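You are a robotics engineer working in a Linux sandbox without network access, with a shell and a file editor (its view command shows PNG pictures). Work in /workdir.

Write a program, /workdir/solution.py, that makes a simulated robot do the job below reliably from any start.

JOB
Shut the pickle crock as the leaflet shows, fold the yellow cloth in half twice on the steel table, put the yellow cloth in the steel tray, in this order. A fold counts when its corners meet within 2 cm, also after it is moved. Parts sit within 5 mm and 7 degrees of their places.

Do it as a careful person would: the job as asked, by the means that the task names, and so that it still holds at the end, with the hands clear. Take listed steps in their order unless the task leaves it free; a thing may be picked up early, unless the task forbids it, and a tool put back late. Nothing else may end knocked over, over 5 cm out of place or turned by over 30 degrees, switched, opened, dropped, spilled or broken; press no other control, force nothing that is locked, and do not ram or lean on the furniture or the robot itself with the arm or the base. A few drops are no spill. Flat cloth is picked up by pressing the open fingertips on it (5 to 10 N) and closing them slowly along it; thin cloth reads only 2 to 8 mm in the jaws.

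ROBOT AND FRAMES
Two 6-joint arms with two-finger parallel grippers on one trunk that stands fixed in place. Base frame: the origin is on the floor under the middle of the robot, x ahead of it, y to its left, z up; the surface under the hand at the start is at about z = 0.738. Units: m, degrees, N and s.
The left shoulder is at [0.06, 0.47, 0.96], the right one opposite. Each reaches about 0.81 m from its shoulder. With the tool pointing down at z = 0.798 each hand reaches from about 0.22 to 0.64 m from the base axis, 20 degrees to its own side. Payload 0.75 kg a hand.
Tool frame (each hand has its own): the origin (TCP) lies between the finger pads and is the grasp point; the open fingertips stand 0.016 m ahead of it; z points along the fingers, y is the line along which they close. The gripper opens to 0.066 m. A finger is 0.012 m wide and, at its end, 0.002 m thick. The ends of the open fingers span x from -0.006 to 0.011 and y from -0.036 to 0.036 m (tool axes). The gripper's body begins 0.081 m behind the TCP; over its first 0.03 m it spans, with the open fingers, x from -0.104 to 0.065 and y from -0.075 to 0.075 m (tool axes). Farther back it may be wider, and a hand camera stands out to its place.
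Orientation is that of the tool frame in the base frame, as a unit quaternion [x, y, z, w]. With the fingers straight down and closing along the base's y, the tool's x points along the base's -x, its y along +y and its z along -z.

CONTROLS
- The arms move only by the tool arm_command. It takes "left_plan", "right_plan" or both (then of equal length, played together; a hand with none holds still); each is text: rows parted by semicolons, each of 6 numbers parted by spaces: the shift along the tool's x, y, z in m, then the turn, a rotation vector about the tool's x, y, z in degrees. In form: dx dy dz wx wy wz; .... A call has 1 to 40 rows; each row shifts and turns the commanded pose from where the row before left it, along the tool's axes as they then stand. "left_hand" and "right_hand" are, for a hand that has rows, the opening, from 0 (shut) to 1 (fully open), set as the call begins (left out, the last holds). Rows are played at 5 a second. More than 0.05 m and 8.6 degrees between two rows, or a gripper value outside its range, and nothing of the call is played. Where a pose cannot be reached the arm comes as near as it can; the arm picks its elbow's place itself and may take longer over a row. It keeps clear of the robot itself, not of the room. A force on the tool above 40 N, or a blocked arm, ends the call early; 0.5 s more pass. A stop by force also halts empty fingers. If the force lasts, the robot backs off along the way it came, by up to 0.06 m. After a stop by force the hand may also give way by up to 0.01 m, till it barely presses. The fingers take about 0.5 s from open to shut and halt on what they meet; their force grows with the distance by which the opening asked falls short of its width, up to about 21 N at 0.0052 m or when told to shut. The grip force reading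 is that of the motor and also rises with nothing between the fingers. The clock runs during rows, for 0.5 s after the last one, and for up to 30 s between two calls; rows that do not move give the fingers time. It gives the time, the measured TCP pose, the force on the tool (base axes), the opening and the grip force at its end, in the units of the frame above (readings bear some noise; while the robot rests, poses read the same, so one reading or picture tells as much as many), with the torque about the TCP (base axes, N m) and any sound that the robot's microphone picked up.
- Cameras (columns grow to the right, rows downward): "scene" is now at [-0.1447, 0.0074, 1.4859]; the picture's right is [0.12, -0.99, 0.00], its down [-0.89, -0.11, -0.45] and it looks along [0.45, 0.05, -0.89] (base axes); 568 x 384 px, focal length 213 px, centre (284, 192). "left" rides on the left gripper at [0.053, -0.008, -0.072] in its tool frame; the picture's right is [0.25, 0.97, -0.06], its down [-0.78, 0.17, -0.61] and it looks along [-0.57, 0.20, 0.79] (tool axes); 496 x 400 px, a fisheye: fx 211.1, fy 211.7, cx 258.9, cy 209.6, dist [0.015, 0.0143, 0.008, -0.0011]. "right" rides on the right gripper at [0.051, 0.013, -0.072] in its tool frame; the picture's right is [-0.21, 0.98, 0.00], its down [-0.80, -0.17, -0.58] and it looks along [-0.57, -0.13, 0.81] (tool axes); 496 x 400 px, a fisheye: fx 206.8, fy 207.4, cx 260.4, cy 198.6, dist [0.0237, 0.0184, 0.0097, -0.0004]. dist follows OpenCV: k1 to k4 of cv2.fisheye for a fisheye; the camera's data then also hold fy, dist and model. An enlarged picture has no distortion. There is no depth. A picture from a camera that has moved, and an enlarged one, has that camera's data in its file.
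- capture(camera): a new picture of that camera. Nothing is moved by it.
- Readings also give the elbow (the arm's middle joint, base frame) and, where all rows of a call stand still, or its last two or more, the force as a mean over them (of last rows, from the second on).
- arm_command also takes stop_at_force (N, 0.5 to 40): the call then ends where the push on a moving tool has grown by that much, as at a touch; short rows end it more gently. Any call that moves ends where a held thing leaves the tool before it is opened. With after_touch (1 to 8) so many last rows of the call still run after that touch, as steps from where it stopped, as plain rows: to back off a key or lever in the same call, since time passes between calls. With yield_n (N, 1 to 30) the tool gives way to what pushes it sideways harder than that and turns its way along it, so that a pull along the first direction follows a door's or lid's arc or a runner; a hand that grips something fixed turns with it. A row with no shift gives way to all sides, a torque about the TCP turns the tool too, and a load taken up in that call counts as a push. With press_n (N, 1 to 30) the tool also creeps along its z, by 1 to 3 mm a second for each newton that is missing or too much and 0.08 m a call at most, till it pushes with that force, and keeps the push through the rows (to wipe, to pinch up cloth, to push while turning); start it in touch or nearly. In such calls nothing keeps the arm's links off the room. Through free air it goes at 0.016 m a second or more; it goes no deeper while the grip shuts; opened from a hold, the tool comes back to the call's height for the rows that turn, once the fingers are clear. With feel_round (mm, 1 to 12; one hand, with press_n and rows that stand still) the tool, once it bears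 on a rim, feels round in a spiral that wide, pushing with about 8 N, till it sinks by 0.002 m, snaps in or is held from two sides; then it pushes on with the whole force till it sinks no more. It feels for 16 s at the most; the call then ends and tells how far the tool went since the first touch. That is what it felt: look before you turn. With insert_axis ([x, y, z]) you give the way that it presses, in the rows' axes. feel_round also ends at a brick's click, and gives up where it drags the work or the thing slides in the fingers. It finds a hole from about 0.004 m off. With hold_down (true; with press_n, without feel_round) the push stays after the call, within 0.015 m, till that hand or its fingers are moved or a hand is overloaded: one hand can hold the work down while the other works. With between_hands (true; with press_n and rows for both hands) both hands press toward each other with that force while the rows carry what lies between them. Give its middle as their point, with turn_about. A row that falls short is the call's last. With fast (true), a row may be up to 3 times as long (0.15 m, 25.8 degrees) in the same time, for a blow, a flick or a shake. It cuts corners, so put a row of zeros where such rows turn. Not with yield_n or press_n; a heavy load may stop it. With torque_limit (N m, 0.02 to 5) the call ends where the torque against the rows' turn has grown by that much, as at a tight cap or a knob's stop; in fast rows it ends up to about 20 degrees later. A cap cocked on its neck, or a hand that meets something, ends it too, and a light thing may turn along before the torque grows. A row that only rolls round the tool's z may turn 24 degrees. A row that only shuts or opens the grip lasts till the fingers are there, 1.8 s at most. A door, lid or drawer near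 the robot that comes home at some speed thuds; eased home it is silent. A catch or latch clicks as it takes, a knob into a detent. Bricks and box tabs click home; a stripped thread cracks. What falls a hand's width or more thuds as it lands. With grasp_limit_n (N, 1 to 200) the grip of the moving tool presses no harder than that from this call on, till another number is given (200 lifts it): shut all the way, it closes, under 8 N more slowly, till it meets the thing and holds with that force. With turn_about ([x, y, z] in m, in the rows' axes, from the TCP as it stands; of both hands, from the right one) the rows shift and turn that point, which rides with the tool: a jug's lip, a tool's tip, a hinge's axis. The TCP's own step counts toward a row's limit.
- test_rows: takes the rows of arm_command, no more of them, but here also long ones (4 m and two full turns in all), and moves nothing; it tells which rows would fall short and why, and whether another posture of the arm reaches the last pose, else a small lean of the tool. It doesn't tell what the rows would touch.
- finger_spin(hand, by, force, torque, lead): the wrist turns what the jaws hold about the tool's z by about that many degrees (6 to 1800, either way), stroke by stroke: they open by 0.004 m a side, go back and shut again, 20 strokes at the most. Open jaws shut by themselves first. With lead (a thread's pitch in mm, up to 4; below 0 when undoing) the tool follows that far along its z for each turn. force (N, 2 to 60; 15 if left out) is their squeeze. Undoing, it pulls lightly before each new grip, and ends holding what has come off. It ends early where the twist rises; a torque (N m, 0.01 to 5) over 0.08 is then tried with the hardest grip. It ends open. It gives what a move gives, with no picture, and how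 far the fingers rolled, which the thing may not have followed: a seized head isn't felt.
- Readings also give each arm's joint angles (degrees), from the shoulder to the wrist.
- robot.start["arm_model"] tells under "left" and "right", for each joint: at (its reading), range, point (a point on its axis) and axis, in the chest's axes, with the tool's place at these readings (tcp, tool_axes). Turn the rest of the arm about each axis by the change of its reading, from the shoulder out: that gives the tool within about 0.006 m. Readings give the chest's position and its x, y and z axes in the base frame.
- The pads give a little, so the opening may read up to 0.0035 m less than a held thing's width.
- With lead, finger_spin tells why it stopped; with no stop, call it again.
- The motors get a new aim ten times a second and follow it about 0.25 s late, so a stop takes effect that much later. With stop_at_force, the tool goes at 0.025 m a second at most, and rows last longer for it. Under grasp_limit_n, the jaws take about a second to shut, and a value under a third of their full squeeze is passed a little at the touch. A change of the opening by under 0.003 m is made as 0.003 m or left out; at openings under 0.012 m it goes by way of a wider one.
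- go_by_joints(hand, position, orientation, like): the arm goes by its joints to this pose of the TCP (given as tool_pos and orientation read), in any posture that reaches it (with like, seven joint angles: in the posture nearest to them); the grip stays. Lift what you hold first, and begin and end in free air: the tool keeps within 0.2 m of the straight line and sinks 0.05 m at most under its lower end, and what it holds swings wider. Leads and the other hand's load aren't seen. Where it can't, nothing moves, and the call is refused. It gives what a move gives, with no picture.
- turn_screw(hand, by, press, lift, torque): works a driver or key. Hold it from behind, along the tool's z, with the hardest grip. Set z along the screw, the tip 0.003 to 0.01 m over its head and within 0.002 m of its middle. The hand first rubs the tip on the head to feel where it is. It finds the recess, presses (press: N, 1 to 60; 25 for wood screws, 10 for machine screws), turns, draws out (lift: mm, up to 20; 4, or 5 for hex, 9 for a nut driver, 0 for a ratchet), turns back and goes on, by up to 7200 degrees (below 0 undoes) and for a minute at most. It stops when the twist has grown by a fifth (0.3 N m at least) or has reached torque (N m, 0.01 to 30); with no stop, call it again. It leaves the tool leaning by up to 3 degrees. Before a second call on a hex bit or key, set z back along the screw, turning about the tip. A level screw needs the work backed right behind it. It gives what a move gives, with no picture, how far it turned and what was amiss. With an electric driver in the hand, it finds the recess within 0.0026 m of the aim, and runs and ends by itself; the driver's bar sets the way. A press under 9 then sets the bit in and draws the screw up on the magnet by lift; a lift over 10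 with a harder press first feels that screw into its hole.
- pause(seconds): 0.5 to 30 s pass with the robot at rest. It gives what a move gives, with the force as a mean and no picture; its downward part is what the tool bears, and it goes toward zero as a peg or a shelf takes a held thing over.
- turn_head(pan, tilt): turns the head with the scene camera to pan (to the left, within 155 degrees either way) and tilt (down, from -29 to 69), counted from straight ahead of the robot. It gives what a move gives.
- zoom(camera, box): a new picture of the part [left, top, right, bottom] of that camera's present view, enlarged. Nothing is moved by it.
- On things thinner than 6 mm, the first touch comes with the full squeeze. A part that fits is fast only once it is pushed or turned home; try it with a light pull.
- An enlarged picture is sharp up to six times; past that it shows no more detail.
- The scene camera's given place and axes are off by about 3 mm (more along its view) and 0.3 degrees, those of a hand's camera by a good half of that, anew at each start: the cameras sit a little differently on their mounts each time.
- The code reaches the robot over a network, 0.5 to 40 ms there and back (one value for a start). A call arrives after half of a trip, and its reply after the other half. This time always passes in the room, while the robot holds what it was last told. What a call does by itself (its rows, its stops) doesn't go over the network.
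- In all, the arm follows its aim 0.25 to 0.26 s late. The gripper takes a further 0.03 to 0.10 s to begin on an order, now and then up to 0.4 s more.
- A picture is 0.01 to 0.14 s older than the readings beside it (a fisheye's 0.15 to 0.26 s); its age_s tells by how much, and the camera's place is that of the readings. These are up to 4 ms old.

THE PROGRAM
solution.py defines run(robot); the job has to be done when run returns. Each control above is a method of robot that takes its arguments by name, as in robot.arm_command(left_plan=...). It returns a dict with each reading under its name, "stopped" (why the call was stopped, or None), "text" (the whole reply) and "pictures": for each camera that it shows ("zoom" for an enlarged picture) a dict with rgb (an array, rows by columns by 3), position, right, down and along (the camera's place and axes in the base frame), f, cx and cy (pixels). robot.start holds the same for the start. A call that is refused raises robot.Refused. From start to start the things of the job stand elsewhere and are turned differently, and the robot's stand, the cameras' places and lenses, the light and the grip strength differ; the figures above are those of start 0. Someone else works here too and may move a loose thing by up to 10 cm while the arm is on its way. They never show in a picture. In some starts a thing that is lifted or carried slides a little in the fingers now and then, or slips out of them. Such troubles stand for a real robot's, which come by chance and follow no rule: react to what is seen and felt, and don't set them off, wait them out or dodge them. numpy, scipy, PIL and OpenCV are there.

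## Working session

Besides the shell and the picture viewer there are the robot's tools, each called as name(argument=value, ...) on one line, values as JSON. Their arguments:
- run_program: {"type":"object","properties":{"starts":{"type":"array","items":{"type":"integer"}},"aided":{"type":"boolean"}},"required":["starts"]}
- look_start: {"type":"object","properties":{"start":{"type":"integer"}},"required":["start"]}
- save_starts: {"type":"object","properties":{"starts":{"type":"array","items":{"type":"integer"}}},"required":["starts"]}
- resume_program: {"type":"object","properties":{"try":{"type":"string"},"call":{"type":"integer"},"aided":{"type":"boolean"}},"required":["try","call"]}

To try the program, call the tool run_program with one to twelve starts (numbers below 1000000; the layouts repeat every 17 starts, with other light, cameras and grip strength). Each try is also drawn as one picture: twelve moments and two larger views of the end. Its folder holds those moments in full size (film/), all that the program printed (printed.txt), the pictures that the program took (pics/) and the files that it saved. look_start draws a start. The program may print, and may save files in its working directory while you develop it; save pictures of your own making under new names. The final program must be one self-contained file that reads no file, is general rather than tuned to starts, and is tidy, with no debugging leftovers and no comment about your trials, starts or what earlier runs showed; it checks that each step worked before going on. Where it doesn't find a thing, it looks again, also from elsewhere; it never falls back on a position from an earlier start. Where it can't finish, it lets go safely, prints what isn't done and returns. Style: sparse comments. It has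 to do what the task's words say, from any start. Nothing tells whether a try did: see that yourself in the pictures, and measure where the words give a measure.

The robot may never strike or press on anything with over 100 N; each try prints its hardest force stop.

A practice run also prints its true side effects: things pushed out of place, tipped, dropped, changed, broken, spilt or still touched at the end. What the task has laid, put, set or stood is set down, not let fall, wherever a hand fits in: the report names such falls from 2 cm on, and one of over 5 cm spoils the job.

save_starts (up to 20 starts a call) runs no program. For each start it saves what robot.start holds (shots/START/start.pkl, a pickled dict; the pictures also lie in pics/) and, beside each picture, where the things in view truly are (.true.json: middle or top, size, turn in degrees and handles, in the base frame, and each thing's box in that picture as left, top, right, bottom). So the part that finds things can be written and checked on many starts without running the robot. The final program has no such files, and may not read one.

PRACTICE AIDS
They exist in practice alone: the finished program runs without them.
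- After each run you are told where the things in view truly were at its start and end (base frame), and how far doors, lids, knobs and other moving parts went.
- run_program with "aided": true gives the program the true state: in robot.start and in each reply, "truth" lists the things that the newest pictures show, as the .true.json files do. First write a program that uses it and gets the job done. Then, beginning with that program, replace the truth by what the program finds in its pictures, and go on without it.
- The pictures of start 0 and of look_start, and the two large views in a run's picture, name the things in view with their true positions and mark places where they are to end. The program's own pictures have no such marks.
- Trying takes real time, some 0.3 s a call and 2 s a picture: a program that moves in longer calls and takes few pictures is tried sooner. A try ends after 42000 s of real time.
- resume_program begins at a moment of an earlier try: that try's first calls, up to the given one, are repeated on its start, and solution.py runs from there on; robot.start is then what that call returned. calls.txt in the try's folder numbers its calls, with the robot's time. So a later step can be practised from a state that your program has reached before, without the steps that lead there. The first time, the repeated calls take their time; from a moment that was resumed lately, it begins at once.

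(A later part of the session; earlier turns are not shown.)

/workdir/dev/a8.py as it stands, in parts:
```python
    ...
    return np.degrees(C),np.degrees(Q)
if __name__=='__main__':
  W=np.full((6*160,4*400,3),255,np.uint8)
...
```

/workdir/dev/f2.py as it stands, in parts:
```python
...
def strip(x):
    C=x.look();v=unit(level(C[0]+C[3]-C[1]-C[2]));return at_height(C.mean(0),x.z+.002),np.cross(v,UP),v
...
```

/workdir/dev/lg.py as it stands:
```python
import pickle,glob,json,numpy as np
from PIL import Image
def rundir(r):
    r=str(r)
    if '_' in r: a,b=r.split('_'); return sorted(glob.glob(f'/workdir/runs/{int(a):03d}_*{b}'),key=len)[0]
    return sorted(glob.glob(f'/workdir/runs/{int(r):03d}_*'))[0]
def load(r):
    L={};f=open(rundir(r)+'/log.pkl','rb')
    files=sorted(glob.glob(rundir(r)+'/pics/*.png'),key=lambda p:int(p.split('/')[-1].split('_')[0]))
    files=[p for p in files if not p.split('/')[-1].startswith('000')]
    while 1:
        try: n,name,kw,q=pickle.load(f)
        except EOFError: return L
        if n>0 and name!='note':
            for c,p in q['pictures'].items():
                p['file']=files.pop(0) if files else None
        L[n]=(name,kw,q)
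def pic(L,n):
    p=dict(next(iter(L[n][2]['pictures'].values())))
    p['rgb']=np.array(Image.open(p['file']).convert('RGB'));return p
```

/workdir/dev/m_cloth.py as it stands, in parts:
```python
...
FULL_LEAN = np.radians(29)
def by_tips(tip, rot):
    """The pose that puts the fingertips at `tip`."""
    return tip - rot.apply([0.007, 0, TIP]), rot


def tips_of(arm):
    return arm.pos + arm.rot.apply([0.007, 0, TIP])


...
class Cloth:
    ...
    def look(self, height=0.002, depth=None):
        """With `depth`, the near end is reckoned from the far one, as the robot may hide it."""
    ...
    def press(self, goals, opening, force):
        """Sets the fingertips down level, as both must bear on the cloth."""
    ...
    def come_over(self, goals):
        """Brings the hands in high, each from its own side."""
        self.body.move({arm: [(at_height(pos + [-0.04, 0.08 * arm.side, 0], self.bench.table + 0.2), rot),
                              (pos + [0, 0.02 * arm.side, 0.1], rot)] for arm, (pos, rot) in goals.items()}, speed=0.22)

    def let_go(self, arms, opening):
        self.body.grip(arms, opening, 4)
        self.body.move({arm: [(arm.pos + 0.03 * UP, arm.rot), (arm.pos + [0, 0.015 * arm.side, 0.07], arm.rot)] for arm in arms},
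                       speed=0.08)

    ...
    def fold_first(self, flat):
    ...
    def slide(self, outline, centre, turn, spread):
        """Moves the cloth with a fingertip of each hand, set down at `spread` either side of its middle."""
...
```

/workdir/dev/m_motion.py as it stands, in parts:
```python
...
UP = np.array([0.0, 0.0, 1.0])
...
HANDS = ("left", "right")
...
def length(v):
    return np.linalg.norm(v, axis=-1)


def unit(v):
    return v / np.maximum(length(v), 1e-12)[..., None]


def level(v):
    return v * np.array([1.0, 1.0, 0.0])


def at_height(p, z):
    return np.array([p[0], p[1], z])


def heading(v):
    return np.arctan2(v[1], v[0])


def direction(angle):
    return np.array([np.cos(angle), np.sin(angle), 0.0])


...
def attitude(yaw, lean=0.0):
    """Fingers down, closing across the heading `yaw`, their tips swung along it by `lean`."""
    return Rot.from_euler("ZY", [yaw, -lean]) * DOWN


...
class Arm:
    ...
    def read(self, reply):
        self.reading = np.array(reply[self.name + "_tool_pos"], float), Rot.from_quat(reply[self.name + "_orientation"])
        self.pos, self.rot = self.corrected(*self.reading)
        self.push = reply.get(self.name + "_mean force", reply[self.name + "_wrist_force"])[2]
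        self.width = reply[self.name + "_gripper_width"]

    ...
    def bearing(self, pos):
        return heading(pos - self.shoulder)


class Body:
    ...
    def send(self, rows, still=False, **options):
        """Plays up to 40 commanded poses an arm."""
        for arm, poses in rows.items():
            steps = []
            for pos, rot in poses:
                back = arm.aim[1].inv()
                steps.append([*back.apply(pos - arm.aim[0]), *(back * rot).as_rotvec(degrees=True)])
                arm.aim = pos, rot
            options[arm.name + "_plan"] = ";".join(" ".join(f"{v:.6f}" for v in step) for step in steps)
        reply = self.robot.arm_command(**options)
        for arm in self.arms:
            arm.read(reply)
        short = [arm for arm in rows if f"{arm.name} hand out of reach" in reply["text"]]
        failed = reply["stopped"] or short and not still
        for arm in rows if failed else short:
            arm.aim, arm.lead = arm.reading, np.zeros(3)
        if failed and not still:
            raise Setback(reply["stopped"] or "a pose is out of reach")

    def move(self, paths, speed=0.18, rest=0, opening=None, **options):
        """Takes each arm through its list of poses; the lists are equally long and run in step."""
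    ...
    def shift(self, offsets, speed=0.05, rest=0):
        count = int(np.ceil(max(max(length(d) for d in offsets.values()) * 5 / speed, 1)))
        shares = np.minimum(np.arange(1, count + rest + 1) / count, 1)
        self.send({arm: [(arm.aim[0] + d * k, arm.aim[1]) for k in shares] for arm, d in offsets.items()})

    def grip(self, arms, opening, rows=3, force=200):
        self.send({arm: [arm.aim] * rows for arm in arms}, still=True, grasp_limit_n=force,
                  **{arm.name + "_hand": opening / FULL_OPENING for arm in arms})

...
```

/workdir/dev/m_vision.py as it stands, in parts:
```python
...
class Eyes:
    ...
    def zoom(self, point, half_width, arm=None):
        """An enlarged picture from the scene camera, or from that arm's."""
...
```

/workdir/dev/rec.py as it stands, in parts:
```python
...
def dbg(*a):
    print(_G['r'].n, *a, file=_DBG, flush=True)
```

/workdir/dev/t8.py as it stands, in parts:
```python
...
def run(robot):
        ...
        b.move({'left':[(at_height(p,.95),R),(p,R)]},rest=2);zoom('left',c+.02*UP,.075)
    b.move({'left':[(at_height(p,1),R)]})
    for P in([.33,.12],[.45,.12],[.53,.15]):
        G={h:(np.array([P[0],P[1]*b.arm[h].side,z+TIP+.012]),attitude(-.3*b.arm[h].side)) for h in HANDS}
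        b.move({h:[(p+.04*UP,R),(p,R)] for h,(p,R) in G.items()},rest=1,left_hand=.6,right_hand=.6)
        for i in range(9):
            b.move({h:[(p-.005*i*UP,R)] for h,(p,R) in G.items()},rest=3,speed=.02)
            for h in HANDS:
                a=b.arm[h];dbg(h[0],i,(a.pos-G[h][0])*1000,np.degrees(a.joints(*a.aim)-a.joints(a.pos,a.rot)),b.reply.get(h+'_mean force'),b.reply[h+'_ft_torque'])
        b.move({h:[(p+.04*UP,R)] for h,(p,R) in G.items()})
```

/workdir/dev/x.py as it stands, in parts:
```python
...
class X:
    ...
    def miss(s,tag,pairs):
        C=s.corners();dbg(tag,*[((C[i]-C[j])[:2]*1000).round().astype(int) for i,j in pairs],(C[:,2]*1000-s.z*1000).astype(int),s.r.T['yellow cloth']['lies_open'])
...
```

```bash
cd /workdir/dev; EX='calib\|look\|pinched\|rim\|grasp\|slid\|hang 0' ./dd 35 0 3 7 8 9
```

```text
== 0
38 pinch left 3.0 right 2.2
49 FOLD1 [5 3] [6 0] [2 8 1 1] 0.51
80 pinch left 1.9 right 4.3
83 A hang [292 228] x3 312 d [ -3 -22 -34] y [30  2 36] z [51 28 26 50]
86    [335 180] x3 299 d [ 53 -10   5] y [27  0 31] z [4 1 1 5]
88    [385 158] x3 312 d [ 50 -15   0] y [35  7 37] z [1 1 1 2]
90    [436  91] x3 313 d [ 43 -17  -7] y [41  8 37] z [1 1 1 4]
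92    [487  24] x3 310 d [ 42 -17  -7] y [42  8 35] z [3 1 1 5]
94    [528  10] x3 326 d [36 -2 14] y [40  6 37] z [3 1 2 4]
94 w [1.9 4.3]
97 B hang [247 229] x3 251 d [ -3 -11 -24] y [27 -2 37] z [51 27 26 50]
100    [341 158] x3 258 d [38 -7  6] y [34  4 38] z [1 1 2 3]
104    [527  11] x3 327 d [28 -5 13] y [36  2 37] z [1 1 4 5]
104 w [1.9 4.3]
107 D hang [226 230] x3 227 d [ -2  -9 -24] y [28 -4 37] z [52 29 26 52]
110    [284 166] x3 209 d [29 -6  5] y [36 -1 39] z [  1 -16 -17  -1]
115    [537   6] x3 334 d [26 -4 15] y [35 -2 36] z [1 1 4 4]
115 w [1.9 4.3]
117 STOP ['right hand out of reach, approached as far as the arm can: row 14 (row 14: the arm is stretched; short by 0.007 m and 0.0 degrees)']
117 send:170 < move:189 < go:803 < main:814 < run:792 Setback('a pose is out of reach')
== 3
38 pinch left 7.0 right 1.8
49 FOLD1 [3 3] [ 5 -1] [1 5 0 0] 0.51
78 pinch left 7.0 right 4.6
79 STOP stopped in row 4 (right hand): the held thing left the tool; the commanded pose is now the measured one
79 send:170 < move:189 < go:803 < main:807 < run:792 Setback('stopped in row 4 (right hand): the held thing left the tool; the commanded pose is now the measured one')
== 7
37 pinch left 2.4 right 2.4
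48 FOLD1 [4 2] [5 0] [2 5 1 1] 0.51
80 pinch left 8.8 right 6.8
83 A hang [292 227] x3 308 d [  0 -16 -18] y [15 -8  0] z [56 42 38 46]
86    [336 180] x3 327 d [ 26 -20 -20] y [ 12 -11  -1] z [5 1 1 3]
88    [386 158] x3 334 d [ 26 -14 -12] y [15 -9  1] z [1 1 1 3]
90    [436  90] x3 334 d [ 25 -14 -12] y [16 -8  1] z [1 1 1 5]
92    [487  23] x3 333 d [ 25 -13 -12] y [16 -8  1] z [1 1 1 5]
94    [525  12] x3 355 d [ 25 -14 -12] y [14 -8  1] z [1 1 1 4]
94 w [2.4 3.6]
97 B hang [247 228] x3 273 d [-11 -19 -21] y [74 -5 73] z [49 11  9 46]
100    [341 158] x3 265 d [ 51 -11  23] y [57 -9 46] z [  1 -31 -32   1]
104    [527  11] x3 314 d [58 -3 32] y [75 -7 68] z [1 1 2 4]
104 w [2.4 3.6]
107 D hang [228 229] x3 260 d [-20 -19 -20] y [83 -3 81] z [52 10  8 49]
110    [288 167] x3 276 d [ -9  -8 -12] y [85 -7 84] z [-10 -52 -52 -14]
115    [537   8] x3 326 d [59 -1 40] y [82 -5 70] z [1 1 2 4]
115 w [2.4 3.6]
118 N hang [537 234] x3 561 d [ -2  -8 -32] y [84  1 82] z [48 19 17 44]
121    [462 157] x3 569 d [-41 -28 -51] y [100  11  83] z [1 1 1 1]
125    [296  19] x3 506 d [-36  -3 -48] y [99 -5 84] z [1 2 1 1]
125 w [2.4 3.6]
128 C hang [238 230] x3 276 d [-16  -4 -18] y [101   6  91] z [54 14 11 51]
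131    [295  70] x3 283 d [-4 -6 -8] y [104   6  89] z [-104 -146 -147 -109]
134    [525  11] x3 311 d [64 -2 45] y [91  7 79] z [1 2 4 2]
134 w [2.4 3.6]
== 8
39 pinch left 2.2 right 2.2
50 FOLD1 [4 2] [3 1] [2 7 1 1] 0.51
82 pinch left 5.9 right 3.2
85 A hang [293 230] x3 301 d [  1  -8 -32] y [4 3 8] z [50 45 45 49]
88    [337 181] x3 336 d [  9 -12 -20] y [4 2 6] z [3 1 1 2]
90    [387 159] x3 331 d [ 16  -9 -13] y [ 8  7 11] z [1 1 1 3]
92    [436  92] x3 331 d [ 16  -8 -12] y [ 8  7 11] z [1 1 2 5]
94    [486  24] x3 332 d [ 15  -9 -13] y [ 7  7 10] z [1 1 2 5]
96    [526  13] x3 349 d [15 -7 -9] y [7 5 6] z [1 1 2 5]
96 w [3.4 3.4]
99 B hang [247 230] x3 247 d [  2 -10 -14] y [-3 -4  2] z [47 43 43 47]
102    [340 158] x3 268 d [30 -3 -6] y [8 2 7] z [ 1 -8 -9 -4]
106    [527  13] x3 348 d [20 -3 -2] y [8 3 6] z [1 1 2 7]
106 w [3.4 3.2]
109 D hang [227 231] x3 227 d [  2 -12 -17] y [-4 -3  2] z [48 45 45 48]
112    [287 165] x3 273 d [ 2 -3 -9] y [-2 -2  2] z [-16 -21 -21 -18]
117    [537   9] x3 369 d [ 8 -3 -4] y [-3 -3 -2] z [ 1  3  4 10]
117 w [3.4 3.4]
120 N hang [538 232] x3 535 d [  1 -15 -20] y [-4 -3  1] z [52 48 47 51]
123    [461 158] x3 508 d [  2 -11 -18] y [-4 -2  2] z [2 1 1 1]
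127    [295  19] x3 464 d [  0 -10 -17] y [-5 -2  2] z [5 3 3 1]
127 w [3.4 3.1]
130 C hang [236 230] x3 242 d [ 7 -2 -7] y [-3  0  1] z [49 45 45 49]
133    [297  70] x3 273 d [ 4 -2 -8] y [0 0 1] z [-107 -113 -113 -111]
136    [525  11] x3 350 d [15 -1 -1] y [ 7  1 -1] z [1 3 4 9]
136 w [3.4 3.2]
== 9
37 pinch left 2.1 right 7.3
48 FOLD1 [7 3] [6 0] [2 7 1 1] 0.51
75 pinch left 4.2 right 3.2
78 A hang [293 229] x3 299 d [  2  -3 -13] y [5 5 9] z [49 43 43 45]
81    [336 181] x3 330 d [ 11  -7 -14] y [5 5 8] z [2 1 1 1]
83    [385 158] x3 328 d [ 11  -5 -11] y [ 7  7 11] z [1 1 2 4]
85    [437  90] x3 330 d [12 -4 -9] y [ 6  7 11] z [1 2 4 8]
87    [487  25] x3 332 d [11 -4 -9] y [ 7  8 12] z [1 2 4 8]
89    [528  13] x3 348 d [11 -4 -7] y [ 6  8 10] z [1 2 4 9]
89 w [4.6 3.2]
92 B hang [248 230] x3 248 d [  2  -6 -13] y [ 1 -3  2] z [52 47 46 50]
95    [340 159] x3 288 d [ 16  -6 -10] y [3 0 6] z [1 1 2 4]
99    [526  13] x3 347 d [14 -6 -7] y [4 0 3] z [1 2 4 8]
99 w [4.6 3.2]
102 D hang [228 230] x3 227 d [  2  -4 -12] y [-2 -3  1] z [49 45 44 47]
105    [285 166] x3 233 d [ 10  -8 -11] y [ 1 -2  3] z [1 1 0 2]
110    [536  10] x3 357 d [ 9 -7 -7] y [ 2 -1  1] z [1 4 4 9]
110 w [4.6 3.2]
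113 N hang [537 232] x3 535 d [  3  -6 -12] y [-4 -2  3] z [50 46 45 50]
116    [458 157] x3 530 d [  0 -37 -46] y [-2  5 10] z [3 1 1 1]
120    [294  19] x3 462 d [  0 -29 -38] y [-1 -3  1] z [4 1 1 1]
120 w [4.2 3.2]
```

```bash
cd /workdir/dev
cat > t27.py <<'E'
def I(v): return (np.array(v)*1000).round().astype(int)
def turned(x):
    c,B=x.c,x.B;flat=c.look()
    c.fold_first(flat);strip=c.look(.004);x.miss('FOLD1',[(3,0),(2,1)])
    X=max(B.near_edge+.03,.25)+.198;xm=min(X,.44);strip.centre=strip.centre+(xm-X)*strip.aside
    c.slide(strip,np.array([xm,np.clip(.5*flat.centre[1],-.02,.03),strip.centre[2]]),-np.pi/2-.08-strip.yaw,.095*strip.aside-.04*strip.ahead)
    return c.look(.004,.394)
def pinch2(x,goals,op,F,two):
    b=x.b;x.c.press(goals,op,F);z=[a.pos[2] for a in goals]
    if two:
        b.grip(goals,two,8,7.5)
        b.shift({a:(F/1100)*(UP+.7*direction(a.bearing(a.pos)))+.009*UP for a in goals},.05,2)
    b.grip(goals,0,4 if two else 10,7.5);b.grip(goals,0,2);return np.array([a.pos[2] for a in goals])-z
def main(x):
    c,B,b=x.c,x.B,x.b;turned(x)
    k=[0,3,4,5,6,7,8,9,10,11,12,13].index(x.sid);flip=k//6
    op,inside,two=[(.044,.003,0),(.044,.003,.013),(.056,-.006,.013),(.06,.005,.013),(.044,-.005,.013),(.036,.004,.013)][k%6]
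    half=.05 if flip else .058;dbg('VAR',flip,op,inside,two)
    def att(arm,yaw,roll=0):
        r=attitude(yaw+arm.side*np.pi/2,0 if arm.side>0 else -.45) if flip else attitude(yaw-arm.side*np.pi/2,FULL_LEAN)
        return Rot.from_rotvec(-roll*direction(yaw+np.pi/2))*r
    def pose(arm,mid,yaw,roll=0): return by_tips(mid+half*arm.side*direction(yaw+np.pi/2),att(arm,yaw,roll))
    def go(*st,speed=.08,rest=2): b.move({arm:[pose(arm,*q) for q in st] for arm in b.arms},speed=speed,rest=rest)
    def W(): return np.array([a.width for a in b.arms])*1000
    for t in range(7):
        C=x.look();u=unit(level(C[0]+C[3]-C[1]-C[2]));v=np.cross(UP,u);yaw=heading(u);A=np.array([u,v,UP]).T
        corner=(C[1]+C[2])/2
        if length(level(C[1]-C[2]))>.03: dbg('spoilt');return
        mid=at_height(corner-.074*v+(op/2+inside)*u,x.z+.003)
        goals={arm:pose(arm,mid,yaw,.04*(inside<0)) for arm in b.arms}
        if t==0: c.come_over(goals)
        dz=pinch2(x,goals,op,13,two);w=W();B.eyes.zoom(tips_of(b.left),.04,b.left)
        try: go((mid+.04*UP+.005*u,yaw),speed=.05)
        except Setback: pass
        w1=W();ok=w1[0]>3 and w1[1]>1
        if ok:
            try: go((mid+.13*UP+.05*u,yaw))
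            except Setback: ok=False
        D=x.look();T=tips_of(b.left);w2=W();B.eyes.zoom(T,.06,b.left)
        if ok and t>=5 and w2[0]>3:
            xe=max(B.near_edge+.015,.28);P=lambda a,h,r=0:(np.array([xe+a,0,x.z+h]),0,r);H=.397-op-inside
            go(P(.08,.25),P(.03,H+.04),P(-.01,H+.04),speed=.1,rest=5);E=x.look();dbg('hang',*I(E-at_height(tips_of(b.left),x.z)),W())
            go(P(-.01,H+.005),P(.04,H-.025),P(.23,H-.22,.45));E=x.look();dbg('down',*I(E-[xe,0,x.z]))
            e=(E[0]+E[3])/2;m=np.array([e[0]+op+inside,e[1]-.074,x.z])
            go((m+[.06,0,.07],0,.3),(m+[0,0,.02],0,.1));E=x.look();dbg('over',*I(E-[xe,0,x.z]))
            c.let_go(goals,.04);c.look(.008);x.miss('FOLD2',[(1,0),(2,0),(3,0)]);return
        back=mid+(op/2-.005)*u+.02*UP;back[0]=max(back[0],max(B.near_edge+.03,.25)+op-.01)
        go((back+.02*u+.04*UP,yaw),(back,yaw));T2=tips_of(b.left);c.let_go(goals,.04);E=x.look()
        dbg('pre',I((C[2]-C[1])@A)[:2],'dz',dz*1000,'w',w,w1,w2,'held',I((D[1]-T)@A),I((D[2]-D[1])@A),'rel',I((E[1]-T2)@A)[:2],I(E[1,2]-x.z))
E
./mk t27.py
```

```text
(no output)
```

run_program(starts=[0,3,4,5,6,7,8,9,10,11,12,13], aided=true)

```text
start 0: the program ran to its end; ended at 174 s after 114 calls; force stops 0; side effects: none; picture: runs/036_start0/film.png
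truly, at the start (base frame, m): wooden disc middle [0.398, 0.345, 0.767], turned -89.0 degrees; stone ring middle [0.528, 0.217, 0.755], turned -78.0 degrees; stone ring middle [0.599, 0.233, 0.752], turned -84.0 degrees; crock lid middle [0.32, 0.242, 0.767], turned -89.0 degrees; yellow cloth middle [0.428, -0.04, 0.739], its own corners [[0.29, 0.163, 0.739], [0.27, -0.233, 0.743], [0.568, -0.244, 0.739], [0.584, 0.153, 0.739]], 100% lying open; steel table top [0.585, -0.041, 0.738], turned -89.0 degrees; cloth tray top [0.464, -0.397, 0.742], turned -103.0 degrees; crock work board middle [0.423, 0.291, 0.742], turned -89.0 degrees; pickle crock middle [0.525, 0.335, 0.796], turned -89.0 degrees
truly, at the end (base frame, m): wooden disc middle [0.398, 0.345, 0.767], turned -89.0 degrees; stone ring middle [0.528, 0.217, 0.755], turned -78.0 degrees; stone ring middle [0.599, 0.233, 0.752], turned -84.0 degrees; crock lid middle [0.32, 0.242, 0.767], turned -89.0 degrees; yellow cloth middle [0.409, -0.028, 0.741], its own corners [[0.609, 0.026, 0.74], [0.219, 0.054, 0.746], [0.218, 0.056, 0.739], [0.615, 0.02, 0.739]], 50% lying open; steel table top [0.585, -0.041, 0.738], turned -89.0 degrees; crock work board middle [0.423, 0.291, 0.742], turned -89.0 degrees; steel tray middle [0.464, -0.397, 0.749], turned -103.0 degrees; pickle crock middle [0.525, 0.335, 0.796], turned -89.0 degrees

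start 3: the program ran to its end; ended at 140 s after 93 calls; force stops 0; side effects: none; picture: runs/036_start3/film.png
truly, at the start (base frame, m): wooden disc middle [0.399, 0.475, 0.763], turned 176.0 degrees; stone ring middle [0.506, 0.306, 0.751], turned -91.0 degrees; stone ring middle [0.57, 0.29, 0.751], turned -165.0 degrees; crock lid middle [0.355, 0.323, 0.763], turned -85.0 degrees; yellow cloth middle [0.515, 0.042, 0.735], its own corners [[0.351, 0.224, 0.735], [0.387, -0.171, 0.739], [0.683, -0.141, 0.735], [0.644, 0.254, 0.736]], 100% lying open; steel table top [0.637, 0.058, 0.735], turned -85.0 degrees; cloth tray top [0.548, -0.275, 0.739], turned -81.0 degrees; crock work board middle [0.454, 0.379, 0.739], turned -85.0 degrees; pickle crock middle [0.553, 0.429, 0.792], turned -85.0 degrees; steel tray middle [0.548, -0.275, 0.746], turned -81.0 degrees
truly, at the end (base frame, m): wooden disc middle [0.399, 0.475, 0.763], turned 176.0 degrees; stone ring middle [0.506, 0.306, 0.751], turned -91.0 degrees; stone ring middle [0.57, 0.29, 0.751], turned -165.0 degrees; crock lid middle [0.355, 0.323, 0.763], turned -85.0 degrees; yellow cloth middle [0.489, 0.022, 0.737], its own corners [[0.677, 0.103, 0.736], [0.333, 0.084, 0.747], [0.298, 0.056, 0.735], [0.679, 0.101, 0.735]], 47% lying open; steel table top [0.637, 0.058, 0.735], turned -85.0 degrees; cloth tray top [0.548, -0.275, 0.739], turned -81.0 degrees; steel tray middle [0.548, -0.275, 0.746], turned -81.0 degrees; crock work board middle [0.454, 0.379, 0.739], turned -85.0 degrees; pickle crock middle [0.553, 0.429, 0.792], turned -85.0 degrees

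start 4: the program ran to its end; ended at 136 s after 83 calls; force stops 0; side effects: drying cloth is still touched; picture: runs/036_start4/film.png
truly, at the start (base frame, m): wooden disc middle [0.449, 0.383, 0.765], turned -85.0 degrees; stone ring middle [0.465, 0.249, 0.753], turned 122.0 degrees; stone ring middle [0.652, 0.248, 0.751], turned 105.0 degrees; crock lid middle [0.379, 0.274, 0.765], turned -85.0 degrees; yellow cloth middle [0.555, -0.011, 0.737], its own corners [[0.394, 0.175, 0.737], [0.422, -0.221, 0.741], [0.719, -0.196, 0.737], [0.687, 0.2, 0.737]], 100% lying open; steel table top [0.664, 0.012, 0.736], turned -85.0 degrees; cloth tray top [0.581, -0.352, 0.74], turned -100.0 degrees; crock work board middle [0.478, 0.33, 0.74], turned -85.0 degrees; pickle crock middle [0.576, 0.382, 0.794], turned -85.0 degrees
truly, at the end (base frame, m): wooden disc middle [0.449, 0.383, 0.765], turned -85.0 degrees; stone ring middle [0.465, 0.249, 0.753], turned 122.0 degrees; stone ring middle [0.652, 0.248, 0.751], turned 105.0 degrees; crock lid middle [0.379, 0.274, 0.765], turned -85.0 degrees; yellow cloth middle [0.522, 0.016, 0.739], its own corners [[0.682, 0.129, 0.738], [0.352, 0.058, 0.744], [0.355, 0.057, 0.738], [0.686, 0.128, 0.737]], 46% lying open; steel table top [0.664, 0.012, 0.736], turned -85.0 degrees; crock work board middle [0.478, 0.33, 0.74], turned -85.0 degrees; steel tray middle [0.581, -0.352, 0.747], turned -100.0 degrees; pickle crock middle [0.576, 0.382, 0.794], turned -85.0 degrees

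start 5: the program ran to its end; ended at 139 s after 85 calls; force stops 0; side effects: drying cloth is still touched; picture: runs/036_start5/film.png
truly, at the start (base frame, m): wooden disc middle [0.353, 0.369, 0.775], turned -75.0 degrees; stone ring middle [0.469, 0.216, 0.763], turned -86.0 degrees; stone ring middle [0.568, 0.213, 0.763], turned -21.0 degrees; crock lid middle [0.326, 0.231, 0.775], turned -86.0 degrees; yellow cloth middle [0.465, -0.062, 0.747], its own corners [[0.312, 0.13, 0.747], [0.324, -0.267, 0.751], [0.622, -0.254, 0.747], [0.606, 0.143, 0.748]], 100% lying open; steel table top [0.605, -0.038, 0.746], turned -86.0 degrees; cloth tray top [0.458, -0.4, 0.75], turned -92.0 degrees; crock work board middle [0.426, 0.285, 0.75], turned -86.0 degrees; pickle crock middle [0.526, 0.334, 0.804], turned -86.0 degrees; pickle crock leaflet middle [0.733, -0.114, 0.879], turned -83.0 degrees
truly, at the end (base frame, m): wooden disc middle [0.353, 0.369, 0.775], turned -75.0 degrees; stone ring middle [0.469, 0.216, 0.763], turned -86.0 degrees; stone ring middle [0.568, 0.213, 0.763], turned -21.0 degrees; crock lid middle [0.326, 0.231, 0.775], turned -86.0 degrees; yellow cloth middle [0.442, -0.017, 0.751], its own corners [[0.605, 0.072, 0.75], [0.299, 0.058, 0.749], [0.301, 0.055, 0.747], [0.601, 0.075, 0.749]], 41% lying open; steel table top [0.605, -0.038, 0.746], turned -86.0 degrees; cloth tray top [0.458, -0.4, 0.75], turned -92.0 degrees; crock work board middle [0.426, 0.285, 0.75], turned -86.0 degrees; steel tray middle [0.458, -0.4, 0.757], turned -92.0 degrees; pickle crock middle [0.526, 0.334, 0.804], turned -86.0 degrees; pickle crock leaflet middle [0.733, -0.114, 0.879], turned -83.0 degrees

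start 6: the program ran to its end; ended at 262 s after 176 calls; force stops 0; side effects: drying cloth is still touched; picture: runs/036_start6/film.png
truly, at the start (base frame, m): wooden disc middle [0.354, 0.387, 0.771], turned -78.0 degrees; stone ring middle [0.524, 0.215, 0.76], turned -93.0 degrees; stone ring middle [0.597, 0.224, 0.76], turned -164.0 degrees; crock lid middle [0.369, 0.231, 0.772], turned -84.0 degrees; yellow cloth middle [0.543, -0.055, 0.744], its own corners [[0.38, 0.129, 0.744], [0.412, -0.267, 0.748], [0.709, -0.239, 0.744], [0.676, 0.15, 0.744]], 100% lying open; steel table top [0.655, -0.031, 0.743], turned -84.0 degrees; cloth tray top [0.577, -0.367, 0.747], turned -89.0 degrees; crock work board middle [0.468, 0.287, 0.747], turned -84.0 degrees; pickle crock middle [0.566, 0.339, 0.801], turned -84.0 degrees
truly, at the end (base frame, m): wooden disc middle [0.354, 0.387, 0.771], turned -78.0 degrees; stone ring middle [0.524, 0.215, 0.76], turned -93.0 degrees; stone ring middle [0.597, 0.224, 0.76], turned -164.0 degrees; crock lid middle [0.369, 0.231, 0.772], turned -84.0 degrees; yellow cloth middle [0.476, 0.008, 0.749], its own corners [[0.587, 0.138, 0.745], [0.388, 0.066, 0.744], [0.399, 0.069, 0.744], [0.591, 0.135, 0.744]], 33% lying open; steel table top [0.655, -0.031, 0.743], turned -84.0 degrees; cloth tray top [0.577, -0.367, 0.747], turned -89.0 degrees; crock work board middle [0.468, 0.287, 0.747], turned -84.0 degrees; pickle crock middle [0.566, 0.339, 0.801], turned -84.0 degrees; steel tray middle [0.577, -0.367, 0.754], turned -89.0 degrees; pickle crock leaflet middle [0.799, -0.096, 0.876], turned -77.0 degrees

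start 7: the program ran to its end; ended at 219 s after 147 calls; force stops 0; side effects: drying cloth is still touched; picture: runs/036_start7/film.png
truly, at the start (base frame, m): wooden disc middle [0.34, 0.374, 0.763], turned -16.0 degrees; stone ring middle [0.484, 0.213, 0.751], turned -84.0 degrees; stone ring middle [0.572, 0.192, 0.751], turned -179.0 degrees; crock lid middle [0.357, 0.229, 0.763], turned -85.0 degrees; yellow cloth middle [0.496, -0.047, 0.736], its own corners [[0.332, 0.136, 0.736], [0.366, -0.259, 0.739], [0.663, -0.231, 0.736], [0.626, 0.165, 0.736]], 100% lying open; steel table top [0.641, -0.035, 0.735], turned -85.0 degrees; cloth tray top [0.502, -0.391, 0.739], turned -77.0 degrees; crock work board middle [0.456, 0.285, 0.739], turned -85.0 degrees; pickle crock middle [0.555, 0.336, 0.792], turned -85.0 degrees
truly, at the end (base frame, m): wooden disc middle [0.34, 0.374, 0.763], turned -16.0 degrees; stone ring middle [0.484, 0.213, 0.751], turned -84.0 degrees; stone ring middle [0.572, 0.192, 0.751], turned -179.0 degrees; crock lid middle [0.357, 0.229, 0.763], turned -85.0 degrees; yellow cloth middle [0.46, -0.01, 0.737], its own corners [[0.658, 0.049, 0.737], [0.292, 0.051, 0.736], [0.305, 0.057, 0.737], [0.659, 0.046, 0.736]], 47% lying open; steel table top [0.641, -0.035, 0.735], turned -85.0 degrees; crock work board middle [0.456, 0.285, 0.739], turned -85.0 degrees; steel tray middle [0.502, -0.391, 0.746], turned -77.0 degrees; pickle crock middle [0.555, 0.336, 0.792], turned -85.0 degrees

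start 8: the program ran to its end; ended at 166 s after 110 calls; force stops 0; side effects: none; picture: runs/036_start8/film.png
truly, at the start (base frame, m): wooden disc middle [0.459, 0.389, 0.765], turned -90.0 degrees; stone ring middle [0.471, 0.257, 0.752], turned 86.0 degrees; stone ring middle [0.642, 0.259, 0.752], turned 176.0 degrees; crock lid middle [0.379, 0.287, 0.764], turned -90.0 degrees; yellow cloth middle [0.495, -0.011, 0.737], its own corners [[0.352, 0.189, 0.737], [0.342, -0.207, 0.74], [0.64, -0.211, 0.737], [0.647, 0.186, 0.737]], 100% lying open; steel table top [0.638, -0.001, 0.736], turned -90.0 degrees; cloth tray top [0.502, -0.33, 0.74], turned -88.0 degrees; steel tray middle [0.502, -0.33, 0.747], turned -88.0 degrees; crock work board middle [0.483, 0.334, 0.74], turned -90.0 degrees; pickle crock middle [0.586, 0.376, 0.793], turned -90.0 degrees
truly, at the end (base frame, m): wooden disc middle [0.459, 0.389, 0.765], turned -90.0 degrees; stone ring middle [0.471, 0.257, 0.752], turned 86.0 degrees; stone ring middle [0.642, 0.259, 0.752], turned 176.0 degrees; crock lid middle [0.379, 0.287, 0.764], turned -90.0 degrees; yellow cloth middle [0.469, -0.004, 0.742], its own corners [[0.633, 0.109, 0.738], [0.325, 0.049, 0.737], [0.295, 0.027, 0.738], [0.638, 0.1, 0.737]], 44% lying open; steel table top [0.638, -0.001, 0.736], turned -90.0 degrees; cloth tray top [0.502, -0.33, 0.74], turned -88.0 degrees; steel tray middle [0.502, -0.33, 0.747], turned -88.0 degrees; crock work board middle [0.483, 0.334, 0.74], turned -90.0 degrees; pickle crock middle [0.586, 0.376, 0.793], turned -90.0 degrees; pickle crock leaflet middle [0.796, -0.046, 0.869], turned -77.0 degrees

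start 9: the program ran to its end; ended at 126 s after 78 calls; force stops 0; side effects: drying cloth is still touched; picture: runs/036_start9/film.png
truly, at the start (base frame, m): wooden disc middle [0.426, 0.297, 0.767], turned -110.0 degrees; stone ring middle [0.441, 0.129, 0.755], turned -9.0 degrees; stone ring middle [0.627, 0.124, 0.751], turned 57.0 degrees; crock lid middle [0.338, 0.17, 0.767], turned -95.0 degrees; yellow cloth middle [0.425, -0.126, 0.739], its own corners [[0.296, 0.083, 0.739], [0.258, -0.312, 0.743], [0.555, -0.337, 0.739], [0.59, 0.059, 0.74]], 100% lying open; steel table top [0.569, -0.141, 0.738], turned -95.0 degrees; cloth tray top [0.423, -0.456, 0.742], turned -94.0 degrees; crock work board middle [0.446, 0.207, 0.742], turned -95.0 degrees; pickle crock middle [0.552, 0.239, 0.796], turned -95.0 degrees; steel tray middle [0.423, -0.456, 0.749], turned -94.0 degrees; pickle crock leaflet middle [0.761, -0.095, 0.871], turned -95.0 degrees
truly, at the end (base frame, m): wooden disc middle [0.426, 0.297, 0.767], turned -110.0 degrees; stone ring middle [0.441, 0.129, 0.755], turned -9.0 degrees; stone ring middle [0.627, 0.124, 0.751], turned 57.0 degrees; crock lid middle [0.338, 0.17, 0.767], turned -95.0 degrees; yellow cloth middle [0.441, -0.013, 0.741], its own corners [[0.598, 0.083, 0.74], [0.25, 0.043, 0.742], [0.251, 0.041, 0.739], [0.601, 0.081, 0.739]], 47% lying open; steel table top [0.569, -0.141, 0.738], turned -95.0 degrees; cloth tray top [0.423, -0.456, 0.742], turned -94.0 degrees; crock work board middle [0.446, 0.207, 0.742], turned -95.0 degrees; pickle crock middle [0.552, 0.239, 0.796], turned -95.0 degrees; steel tray middle [0.423, -0.456, 0.749], turned -94.0 degrees

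start 10: the program ran to its end; ended at 129 s after 78 calls; force stops 0; side effects: drying cloth is still touched; picture: runs/036_start10/film.png
truly, at the start (base frame, m): wooden disc middle [0.352, 0.491, 0.768], turned -148.0 degrees; stone ring middle [0.457, 0.341, 0.756], turned -83.0 degrees; stone ring middle [0.591, 0.335, 0.755], turned -127.0 degrees; crock lid middle [0.313, 0.35, 0.768], turned -83.0 degrees; yellow cloth middle [0.447, 0.067, 0.74], its own corners [[0.281, 0.248, 0.74], [0.319, -0.146, 0.744], [0.615, -0.114, 0.74], [0.574, 0.281, 0.741]], 100% lying open; steel table top [0.603, 0.094, 0.74], turned -83.0 degrees; cloth tray top [0.457, -0.294, 0.743], turned -89.0 degrees; pickle crock middle [0.508, 0.462, 0.797], turned -83.0 degrees; crock work board middle [0.411, 0.408, 0.743], turned -83.0 degrees; steel tray middle [0.457, -0.294, 0.75], turned -89.0 degrees
truly, at the end (base frame, m): wooden disc middle [0.352, 0.491, 0.768], turned -148.0 degrees; stone ring middle [0.457, 0.341, 0.756], turned -83.0 degrees; stone ring middle [0.591, 0.335, 0.755], turned -127.0 degrees; crock lid middle [0.313, 0.35, 0.768], turned -83.0 degrees; yellow cloth middle [0.46, 0.035, 0.742], its own corners [[0.651, 0.11, 0.741], [0.293, 0.105, 0.751], [0.294, 0.1, 0.746], [0.655, 0.108, 0.74]], 48% lying open; steel table top [0.603, 0.094, 0.74], turned -83.0 degrees; steel tray middle [0.457, -0.294, 0.75], turned -89.0 degrees; crock work board middle [0.411, 0.408, 0.743], turned -83.0 degrees; pickle crock middle [0.508, 0.462, 0.797], turned -83.0 degrees

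start 11: the program ran to its end; ended at 123 s after 75 calls; force stops 0; side effects: drying cloth is still touched; picture: runs/036_start11/film.png
truly, at the start (base frame, m): wooden disc middle [0.419, 0.402, 0.776], turned -52.0 degrees; stone ring middle [0.464, 0.201, 0.764], turned -52.0 degrees; stone ring middle [0.698, 0.21, 0.756], turned 47.0 degrees; crock lid middle [0.37, 0.258, 0.776], turned -94.0 degrees; yellow cloth middle [0.448, -0.043, 0.749], its own corners [[0.315, 0.163, 0.749], [0.285, -0.232, 0.752], [0.582, -0.251, 0.749], [0.609, 0.146, 0.749]], 100% lying open; steel table top [0.607, -0.048, 0.748], turned -94.0 degrees; cloth tray top [0.466, -0.378, 0.752], turned -105.0 degrees; steel tray middle [0.466, -0.378, 0.759], turned -105.0 degrees; crock work board middle [0.477, 0.297, 0.752], turned -94.0 degrees
truly, at the end (base frame, m): wooden disc middle [0.419, 0.402, 0.776], turned -52.0 degrees; stone ring middle [0.464, 0.201, 0.764], turned -52.0 degrees; stone ring middle [0.698, 0.21, 0.756], turned 47.0 degrees; crock lid middle [0.37, 0.258, 0.776], turned -94.0 degrees; yellow cloth middle [0.453, -0.038, 0.751], its own corners [[0.645, 0.024, 0.75], [0.291, 0.04, 0.75], [0.292, 0.035, 0.749], [0.646, 0.027, 0.749]], 45% lying open; steel table top [0.607, -0.048, 0.748], turned -94.0 degrees; cloth tray top [0.466, -0.378, 0.752], turned -105.0 degrees; crock work board middle [0.477, 0.297, 0.752], turned -94.0 degrees; steel tray middle [0.466, -0.378, 0.759], turned -105.0 degrees; pickle crock middle [0.583, 0.332, 0.805], turned -94.0 degrees

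start 12: the program ran to its end; ended at 120 s after 75 calls; force stops 0; side effects: drying cloth is still touched; picture: runs/036_start12/film.png
truly, at the start (base frame, m): wooden disc middle [0.475, 0.447, 0.778], turned -96.0 degrees; stone ring middle [0.501, 0.3, 0.766], turned -44.0 degrees; stone ring middle [0.732, 0.301, 0.758], turned 173.0 degrees; crock lid middle [0.385, 0.355, 0.778], turned -96.0 degrees; yellow cloth middle [0.446, 0.055, 0.75], its own corners [[0.313, 0.261, 0.75], [0.285, -0.135, 0.754], [0.582, -0.153, 0.75], [0.607, 0.244, 0.751]], 100% lying open; steel table top [0.61, 0.04, 0.75], turned -96.0 degrees; cloth tray top [0.449, -0.284, 0.754], turned -106.0 degrees; crock work board middle [0.493, 0.39, 0.754], turned -96.0 degrees; steel tray middle [0.449, -0.284, 0.761], turned -106.0 degrees; pickle crock middle [0.6, 0.421, 0.807], turned -96.0 degrees
truly, at the end (base frame, m): wooden disc middle [0.475, 0.447, 0.778], turned -96.0 degrees; stone ring middle [0.501, 0.3, 0.766], turned -44.0 degrees; stone ring middle [0.732, 0.301, 0.758], turned 173.0 degrees; crock lid middle [0.385, 0.355, 0.778], turned -96.0 degrees; yellow cloth middle [0.467, 0.034, 0.753], its own corners [[0.662, 0.106, 0.751], [0.275, 0.095, 0.762], [0.27, 0.092, 0.75], [0.661, 0.107, 0.75]], 49% lying open; steel table top [0.61, 0.04, 0.75], turned -96.0 degrees; steel tray middle [0.449, -0.284, 0.761], turned -106.0 degrees; crock work board middle [0.493, 0.39, 0.754], turned -96.0 degrees

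start 13: the program ran to its end; ended at 120 s after 74 calls; force stops 0; side effects: drying cloth is still touched; picture: runs/036_start13/film.png
truly, at the start (base frame, m): wooden disc middle [0.327, 0.364, 0.776], turned 174.0 degrees; stone ring middle [0.47, 0.175, 0.764], turned 171.0 degrees; stone ring middle [0.6, 0.15, 0.756], turned -88.0 degrees; crock lid middle [0.292, 0.224, 0.776], turned -88.0 degrees; yellow cloth middle [0.404, -0.069, 0.748], its own corners [[0.25, 0.122, 0.748], [0.263, -0.275, 0.752], [0.561, -0.261, 0.748], [0.544, 0.136, 0.748]], 100% lying open; steel table top [0.562, -0.053, 0.747], turned -88.0 degrees; cloth tray top [0.453, -0.405, 0.751], turned -96.0 degrees; crock work board middle [0.394, 0.275, 0.751], turned -88.0 degrees; pickle crock middle [0.495, 0.321, 0.805], turned -88.0 degrees
truly, at the end (base frame, m): wooden disc middle [0.327, 0.364, 0.776], turned 174.0 degrees; stone ring middle [0.47, 0.175, 0.764], turned 171.0 degrees; stone ring middle [0.6, 0.15, 0.756], turned -88.0 degrees; crock lid middle [0.292, 0.224, 0.776], turned -88.0 degrees; yellow cloth middle [0.432, -0.014, 0.749], its own corners [[0.625, 0.058, 0.749], [0.236, 0.045, 0.753], [0.24, 0.045, 0.748], [0.629, 0.055, 0.748]], 49% lying open; steel table top [0.562, -0.053, 0.747], turned -88.0 degrees; crock work board middle [0.394, 0.275, 0.751], turned -88.0 degrees; pickle crock middle [0.495, 0.321, 0.805], turned -88.0 degrees; steel tray middle [0.453, -0.405, 0.758], turned -96.0 degrees
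```

```bash
cd /workdir/dev; EX='calib\|look\|pinch\|rim\|grasp\|slid\|hang 0' ./dd 36 0 3 4 5 6 7 8 9 10 11 12 13 | tr -s ' ' | sed 's/\[ /[/g' | cut -c1-220
```

```text
== 0
50 FOLD1 [8 4] [6 1] [2 8 1 1] 0.51
67 VAR 0 0.044 0.003 0
89 pre [1 -6] dz [-0.4 0.1] w [2.4 8.6] [2.4 5.4] [2.4 5.4] held [-15 15 6] [-31 -15 -39] rel [-63 19] 8
110 pre [-2 -2] dz [-0.6 -0.3] w [2.4 8.1] [2.4 4.1] [2.4 4.1] held [-13 11 6] [-29 -11 -30] rel [-78 11] 8
== 3
49 FOLD1 [3 1] [4 -1] [1 6 0 0] 0.51
67 VAR 0 0.044 0.003 0.013
81 STOP stopped in row 1 (right hand): the held thing left the tool; the commanded pose is now the measured one
92 pre [0 -6] dz [12.9 11.5] w [2.8 1.8] [2.8 1.8] [2.8 1.8] held [-3 11 7] [-38 -13 -44] rel [-25 18] 12
93 spoilt
== 4
49 FOLD1 [2 4] [2 1] [2 6 1 1] 0.51
70 VAR 0 0.056 -0.006 0.013
83 STOP stopped in row 3 (left hand): the held thing left the tool; the commanded pose is now the measured one
== 5
50 FOLD1 [4 4] [4 1] [2 8 1 1] 0.51
70 VAR 0 0.06 0.005 0.013
85 STOP stopped in row 4 (left hand): the held thing left the tool; the commanded pose is now the measured one
== 6
51 FOLD1 [7 0] [5 -1] [3 5 1 1] 0.51
67 VAR 0 0.044 -0.005 0.013
83 STOP stopped in row 1 (left hand): the held thing left the tool; the commanded pose is now the measured one
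94 pre [-3 -4] dz [10.6 9.7] w [2.4 0. ] [2.4 0. ] [2.4 0. ] held [-2 13 4] [-3 3 -12] rel [-32 24] 3
120 pre [-20 -9] dz [1.1 1.4] w [3.4 2.4] [3.4 2.4] [3.4 2.4] held [-2 20 25] [-1 3 -1] rel [-25 20] 11
141 pre [-11 1] dz [-0.3 -0.4] w [2.7 3.7] [2.7 3.7] [2.7 3.7] held [-2 4 5] [1 4 -3] rel [-14 7] 3
152 STOP stopped in row 1 (left hand): the held thing left the tool; the commanded pose is now the measured one
164 pre [6 4] dz [9.2 8.2] w [3.1 3.1] [3.1 3.1] [3.1 3.1] held [-3 11 -1] [2 7 2] rel [-5 9] 1
176 STOP stopped in row 5 (right hand): the held thing left the tool; the commanded pose is now the measured one
== 7
48 FOLD1 [3 0] [3 -1] [2 5 1 1] 0.52
64 VAR 0 0.036 0.004 0.013
76 STOP stopped in row 2 (right hand): the held thing left the tool; the commanded pose is now the measured one
87 pre [0 -4] dz [10. 12.8] w [2.4 0. ] [2.4 0. ] [2.4 0. ] held [-3 13 6] [-28 4 -41] rel [-46 23] 1
97 STOP stopped in row 2 (left hand): the held thing left the tool; the commanded pose is now the measured one
108 pre [3 -2] dz [10.8 13.8] w [2.8 0. ] [2.8 0. ] [2.8 0. ] held [-15 10 -4] [5 3 -5] rel [-50 26] 1
131 pre [4 -4] dz [0.5 0.8] w [3.6 0. ] [3.2 0. ] [3.2 0. ] held [-13 14 -2] [10 -6 6] rel [-47 22] 1
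147 STOP stopped in row 3 (left hand): the held thing left the tool; the commanded pose is now the measured one
== 8
50 FOLD1 [14 1] [3 1] [2 7 1 1] 0.51
65 VAR 1 0.044 0.003 0
89 pre [1 -3] dz [0.2 0.1] w [3.6 8.1] [3.4 3.4] [3.4 3.4] held [-5 20 1] [0 -3 -3] rel [-50 20] 3
109 pre [5 -4] dz [-0.3 -0.2] w [2. 5.5] [1.8 4.8] [1.8 4.8] held [-13 21 -14] [-22 -15 -11] rel [-24 18] 1
110 spoilt
== 9
49 FOLD1 [7 4] [5 0] [2 7 1 1] 0.51
66 VAR 1 0.044 0.003 0.013
78 STOP stopped in row 5 (left hand): the held thing left the tool; the commanded pose is now the measured one
== 10
49 FOLD1 [2 2] [5 1] [2 8 1 1] 0.51
66 VAR 1 0.056 -0.006 0.013
78 STOP stopped in row 4 (left hand): the held thing left the tool; the commanded pose is now the measured one
== 11
47 FOLD1 [-3 1] [3 -1] [2 7 1 1] 0.51
62 VAR 1 0.06 0.005 0.013
75 STOP stopped in row 5 (right hand): the held thing left the tool; the commanded pose is now the measured one
== 12
47 FOLD1 [0 -1] [7 -4] [2 8 0 0] 0.5
63 VAR 1 0.044 -0.005 0.013
75 STOP stopped in row 5 (left hand): the held thing left the tool; the commanded pose is now the measured one
== 13
47 FOLD1 [3 4] [2 2] [2 7 1 1] 0.52
63 VAR 1 0.036 0.004 0.013
74 STOP stopped in row 5 (left hand): the held thing left the tool; the commanded pose is now the measured one
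```

```bash
cd /workdir/dev
cat > a19.py <<'E'
from env import *
def aims(L):
    A={h:(np.array(L[0][2][h+'_tool_pos']),Rot.from_quat(L[0][2][h+'_orientation'])) for h in HANDS};out={}
    for n,(nm,kw,q) in L.items():
        if nm!='arm_command': continue
        for h in HANDS:
            if h+'_plan' in kw:
                p,r=A[h]
                for row in kw[h+'_plan'].split(';'):
                    v=np.array(row.split(),float);p=p+r.apply(v[:3]);r=r*Rot.from_rotvec(v[3:],degrees=True)
                A[h]=p,r
                if q['stopped']: A[h]=np.array(q[h+'_tool_pos']),Rot.from_quat(q[h+'_orientation'])
        out[n]=dict(A)
    return out
if __name__=='__main__':
  for r in sys.argv[1:]:
    L=load(r);A=aims(L);ns=sorted(A)
    P=[n for n in ns if L[n][1].get('grasp_limit_n')==7.5 and 'left_plan' in L[n][1]]
    for n in P[1:]:
        i=ns.index(n);s=f'{r:12s}'
        for h in HANDS:
            def st(m):
                q=L[m][2];R=Rot.from_quat(q[h+'_orientation']);ax=unit(np.cross(R.apply([0,1,0]),UP))
                return np.degrees((A[m][h][1]*R.inv()).as_rotvec()@ax),np.array(q[h+'_ft_torque'])@ax,np.degrees(np.arcsin(R.apply([0,1,0])[2]))
            j=i-1
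            while L[ns[j]][1].get(h+'_plan',';;;;').count(';')==4: j-=1
            k=sum(h+'_plan' in L[ns[m]][1] for m in range(j+1,i))
            a,b=st(ns[j]),st(ns[i-1])
            s+=f' | it {k:2d} lag {a[0]:5.2f}>{b[0]:5.2f} tq {a[1]:5.2f}>{b[1]:5.2f} roll {a[2]:5.2f}>{b[2]:5.2f} w {L[ns[i+1]][2][h+"_gripper_width"]*1000:.1f}'
        print(s)
E
python a19.py 33_start{0,3,4,5,6,7,8,9,11,12,14,16} 35_start{0,3,7,8,9} 36_start{0,8}
```

```text
33_start0    | it 10 lag -0.26>-2.39 tq -0.01> 0.37 roll  1.04> 0.54 w 4.6 | it  7 lag -0.20> 1.58 tq  0.10>-0.16 roll  3.11> 2.91 w 4.3
33_start3    | it  6 lag  0.52>-1.63 tq -0.04>-0.11 roll -0.43>-0.06 w 4.6 | it  8 lag -0.20> 2.12 tq  0.05>-0.01 roll -0.77>-1.03 w 3.2
33_start4    | it  8 lag -0.06>-2.31 tq -0.08>-0.11 roll  0.02> 0.00 w 4.0 | it  6 lag -0.55> 0.86 tq  0.02> 0.19 roll -0.99>-1.70 w 3.5
33_start5    | it  7 lag  0.38>-1.82 tq -0.03> 0.23 roll -2.91>-2.53 w 6.5 | it  6 lag  0.24> 1.69 tq  0.03> 0.08 roll  0.88> 1.00 w 1.9
33_start6    | it  8 lag -0.04>-1.76 tq -0.07>-0.08 roll  2.96> 2.91 w 3.7 | it  7 lag  0.11> 1.88 tq  0.06> 0.24 roll -0.77>-0.69 w 3.1
33_start7    | it  8 lag  0.04>-2.41 tq -0.03> 0.13 roll  3.10> 3.36 w 8.0 | it  7 lag -0.15> 2.00 tq  0.04> 0.19 roll  0.43> 0.08 w 4.8
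33_start8    | it  7 lag  0.43>-2.18 tq -0.06> 0.14 roll -2.70>-2.15 w 6.0 | it  7 lag  0.04> 2.38 tq  0.07>-0.06 roll  0.31> 0.31 w 8.1
33_start9    | it  6 lag  0.36>-1.99 tq -0.05>-0.06 roll  1.94> 2.39 w 3.8 | it  6 lag  0.17> 1.82 tq  0.06>-0.08 roll  0.23> 0.29 w 3.2
33_start11   | it  8 lag  0.28>-1.91 tq -0.06>-0.15 roll -0.88>-0.48 w 4.2 | it  6 lag  0.29> 1.82 tq  0.06>-0.22 roll  1.08> 1.32 w 3.6
33_start12   | it  7 lag -0.48>-2.28 tq -0.05>-0.15 roll  1.35> 0.99 w 6.4 | it  5 lag  0.35> 1.29 tq  0.01> 0.13 roll -0.26>-0.00 w 2.9
33_start14   | it  9 lag -0.16>-2.16 tq -0.07>-0.12 roll  0.07>-0.02 w 7.5 | it  7 lag  0.26> 1.80 tq  0.07> 0.15 roll  1.56> 1.59 w 3.5
33_start16   | it  8 lag  0.03>-2.34 tq -0.06> 0.15 roll -3.58>-3.26 w 8.8 | it  6 lag  0.44> 2.40 tq  0.02> 0.07 roll -1.68>-1.04 w 5.2
35_start0    | it  8 lag -0.14>-2.74 tq -0.05> 0.31 roll  0.82> 0.72 w 1.9 | it  7 lag -0.61> 1.73 tq  0.08> 0.01 roll  3.50> 2.74 w 4.3
35_start3    | it  6 lag  0.51>-1.77 tq -0.02> 0.11 roll -0.38> 0.24 w 7.0 | it  6 lag -0.14> 1.55 tq  0.02> 0.09 roll -0.75>-1.10 w 4.6
35_start7    | it  8 lag  0.31>-2.62 tq -0.05> 0.31 roll  2.60> 2.70 w 8.8 | it  7 lag -0.06> 2.11 tq  0.06> 0.24 roll  0.08>-0.07 w 6.8
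35_start8    | it  7 lag -0.09>-2.39 tq -0.01> 0.10 roll -2.21>-2.19 w 5.9 | it  7 lag -0.44> 2.42 tq  0.06>-0.14 roll  0.88> 0.35 w 3.2
35_start9    | it  6 lag  0.19>-2.28 tq -0.05> 0.22 roll  2.00> 2.12 w 4.2 | it  6 lag -0.23> 1.39 tq  0.06>-0.12 roll  0.54> 0.39 w 3.2
36_start0    | it  7 lag -0.32>-2.16 tq -0.06> 0.40 roll  1.10> 0.64 w 2.4 | it  5 lag -0.07> 1.34 tq  0.03>-0.45 roll  3.00> 3.04 w 8.6
36_start0    | it  6 lag -0.55>-2.44 tq -0.06> 0.39 roll  1.34> 0.88 w 2.4 | it  6 lag  0.21> 1.45 tq  0.09>-0.52 roll  2.72> 3.05 w 8.1
36_start8    | it  5 lag  0.34> 0.90 tq  0.03>-0.08 roll  0.80> 1.03 w 3.6 | it  7 lag -0.20>-1.64 tq -0.06>-0.26 roll -0.09>-0.42 w 8.1
36_start8    | it  6 lag  0.52> 0.77 tq -0.01> 0.24 roll  0.66> 1.12 w 2.0 | it  5 lag -0.48>-1.32 tq -0.07>-0.15 roll  0.20>-0.53 w 5.5
```

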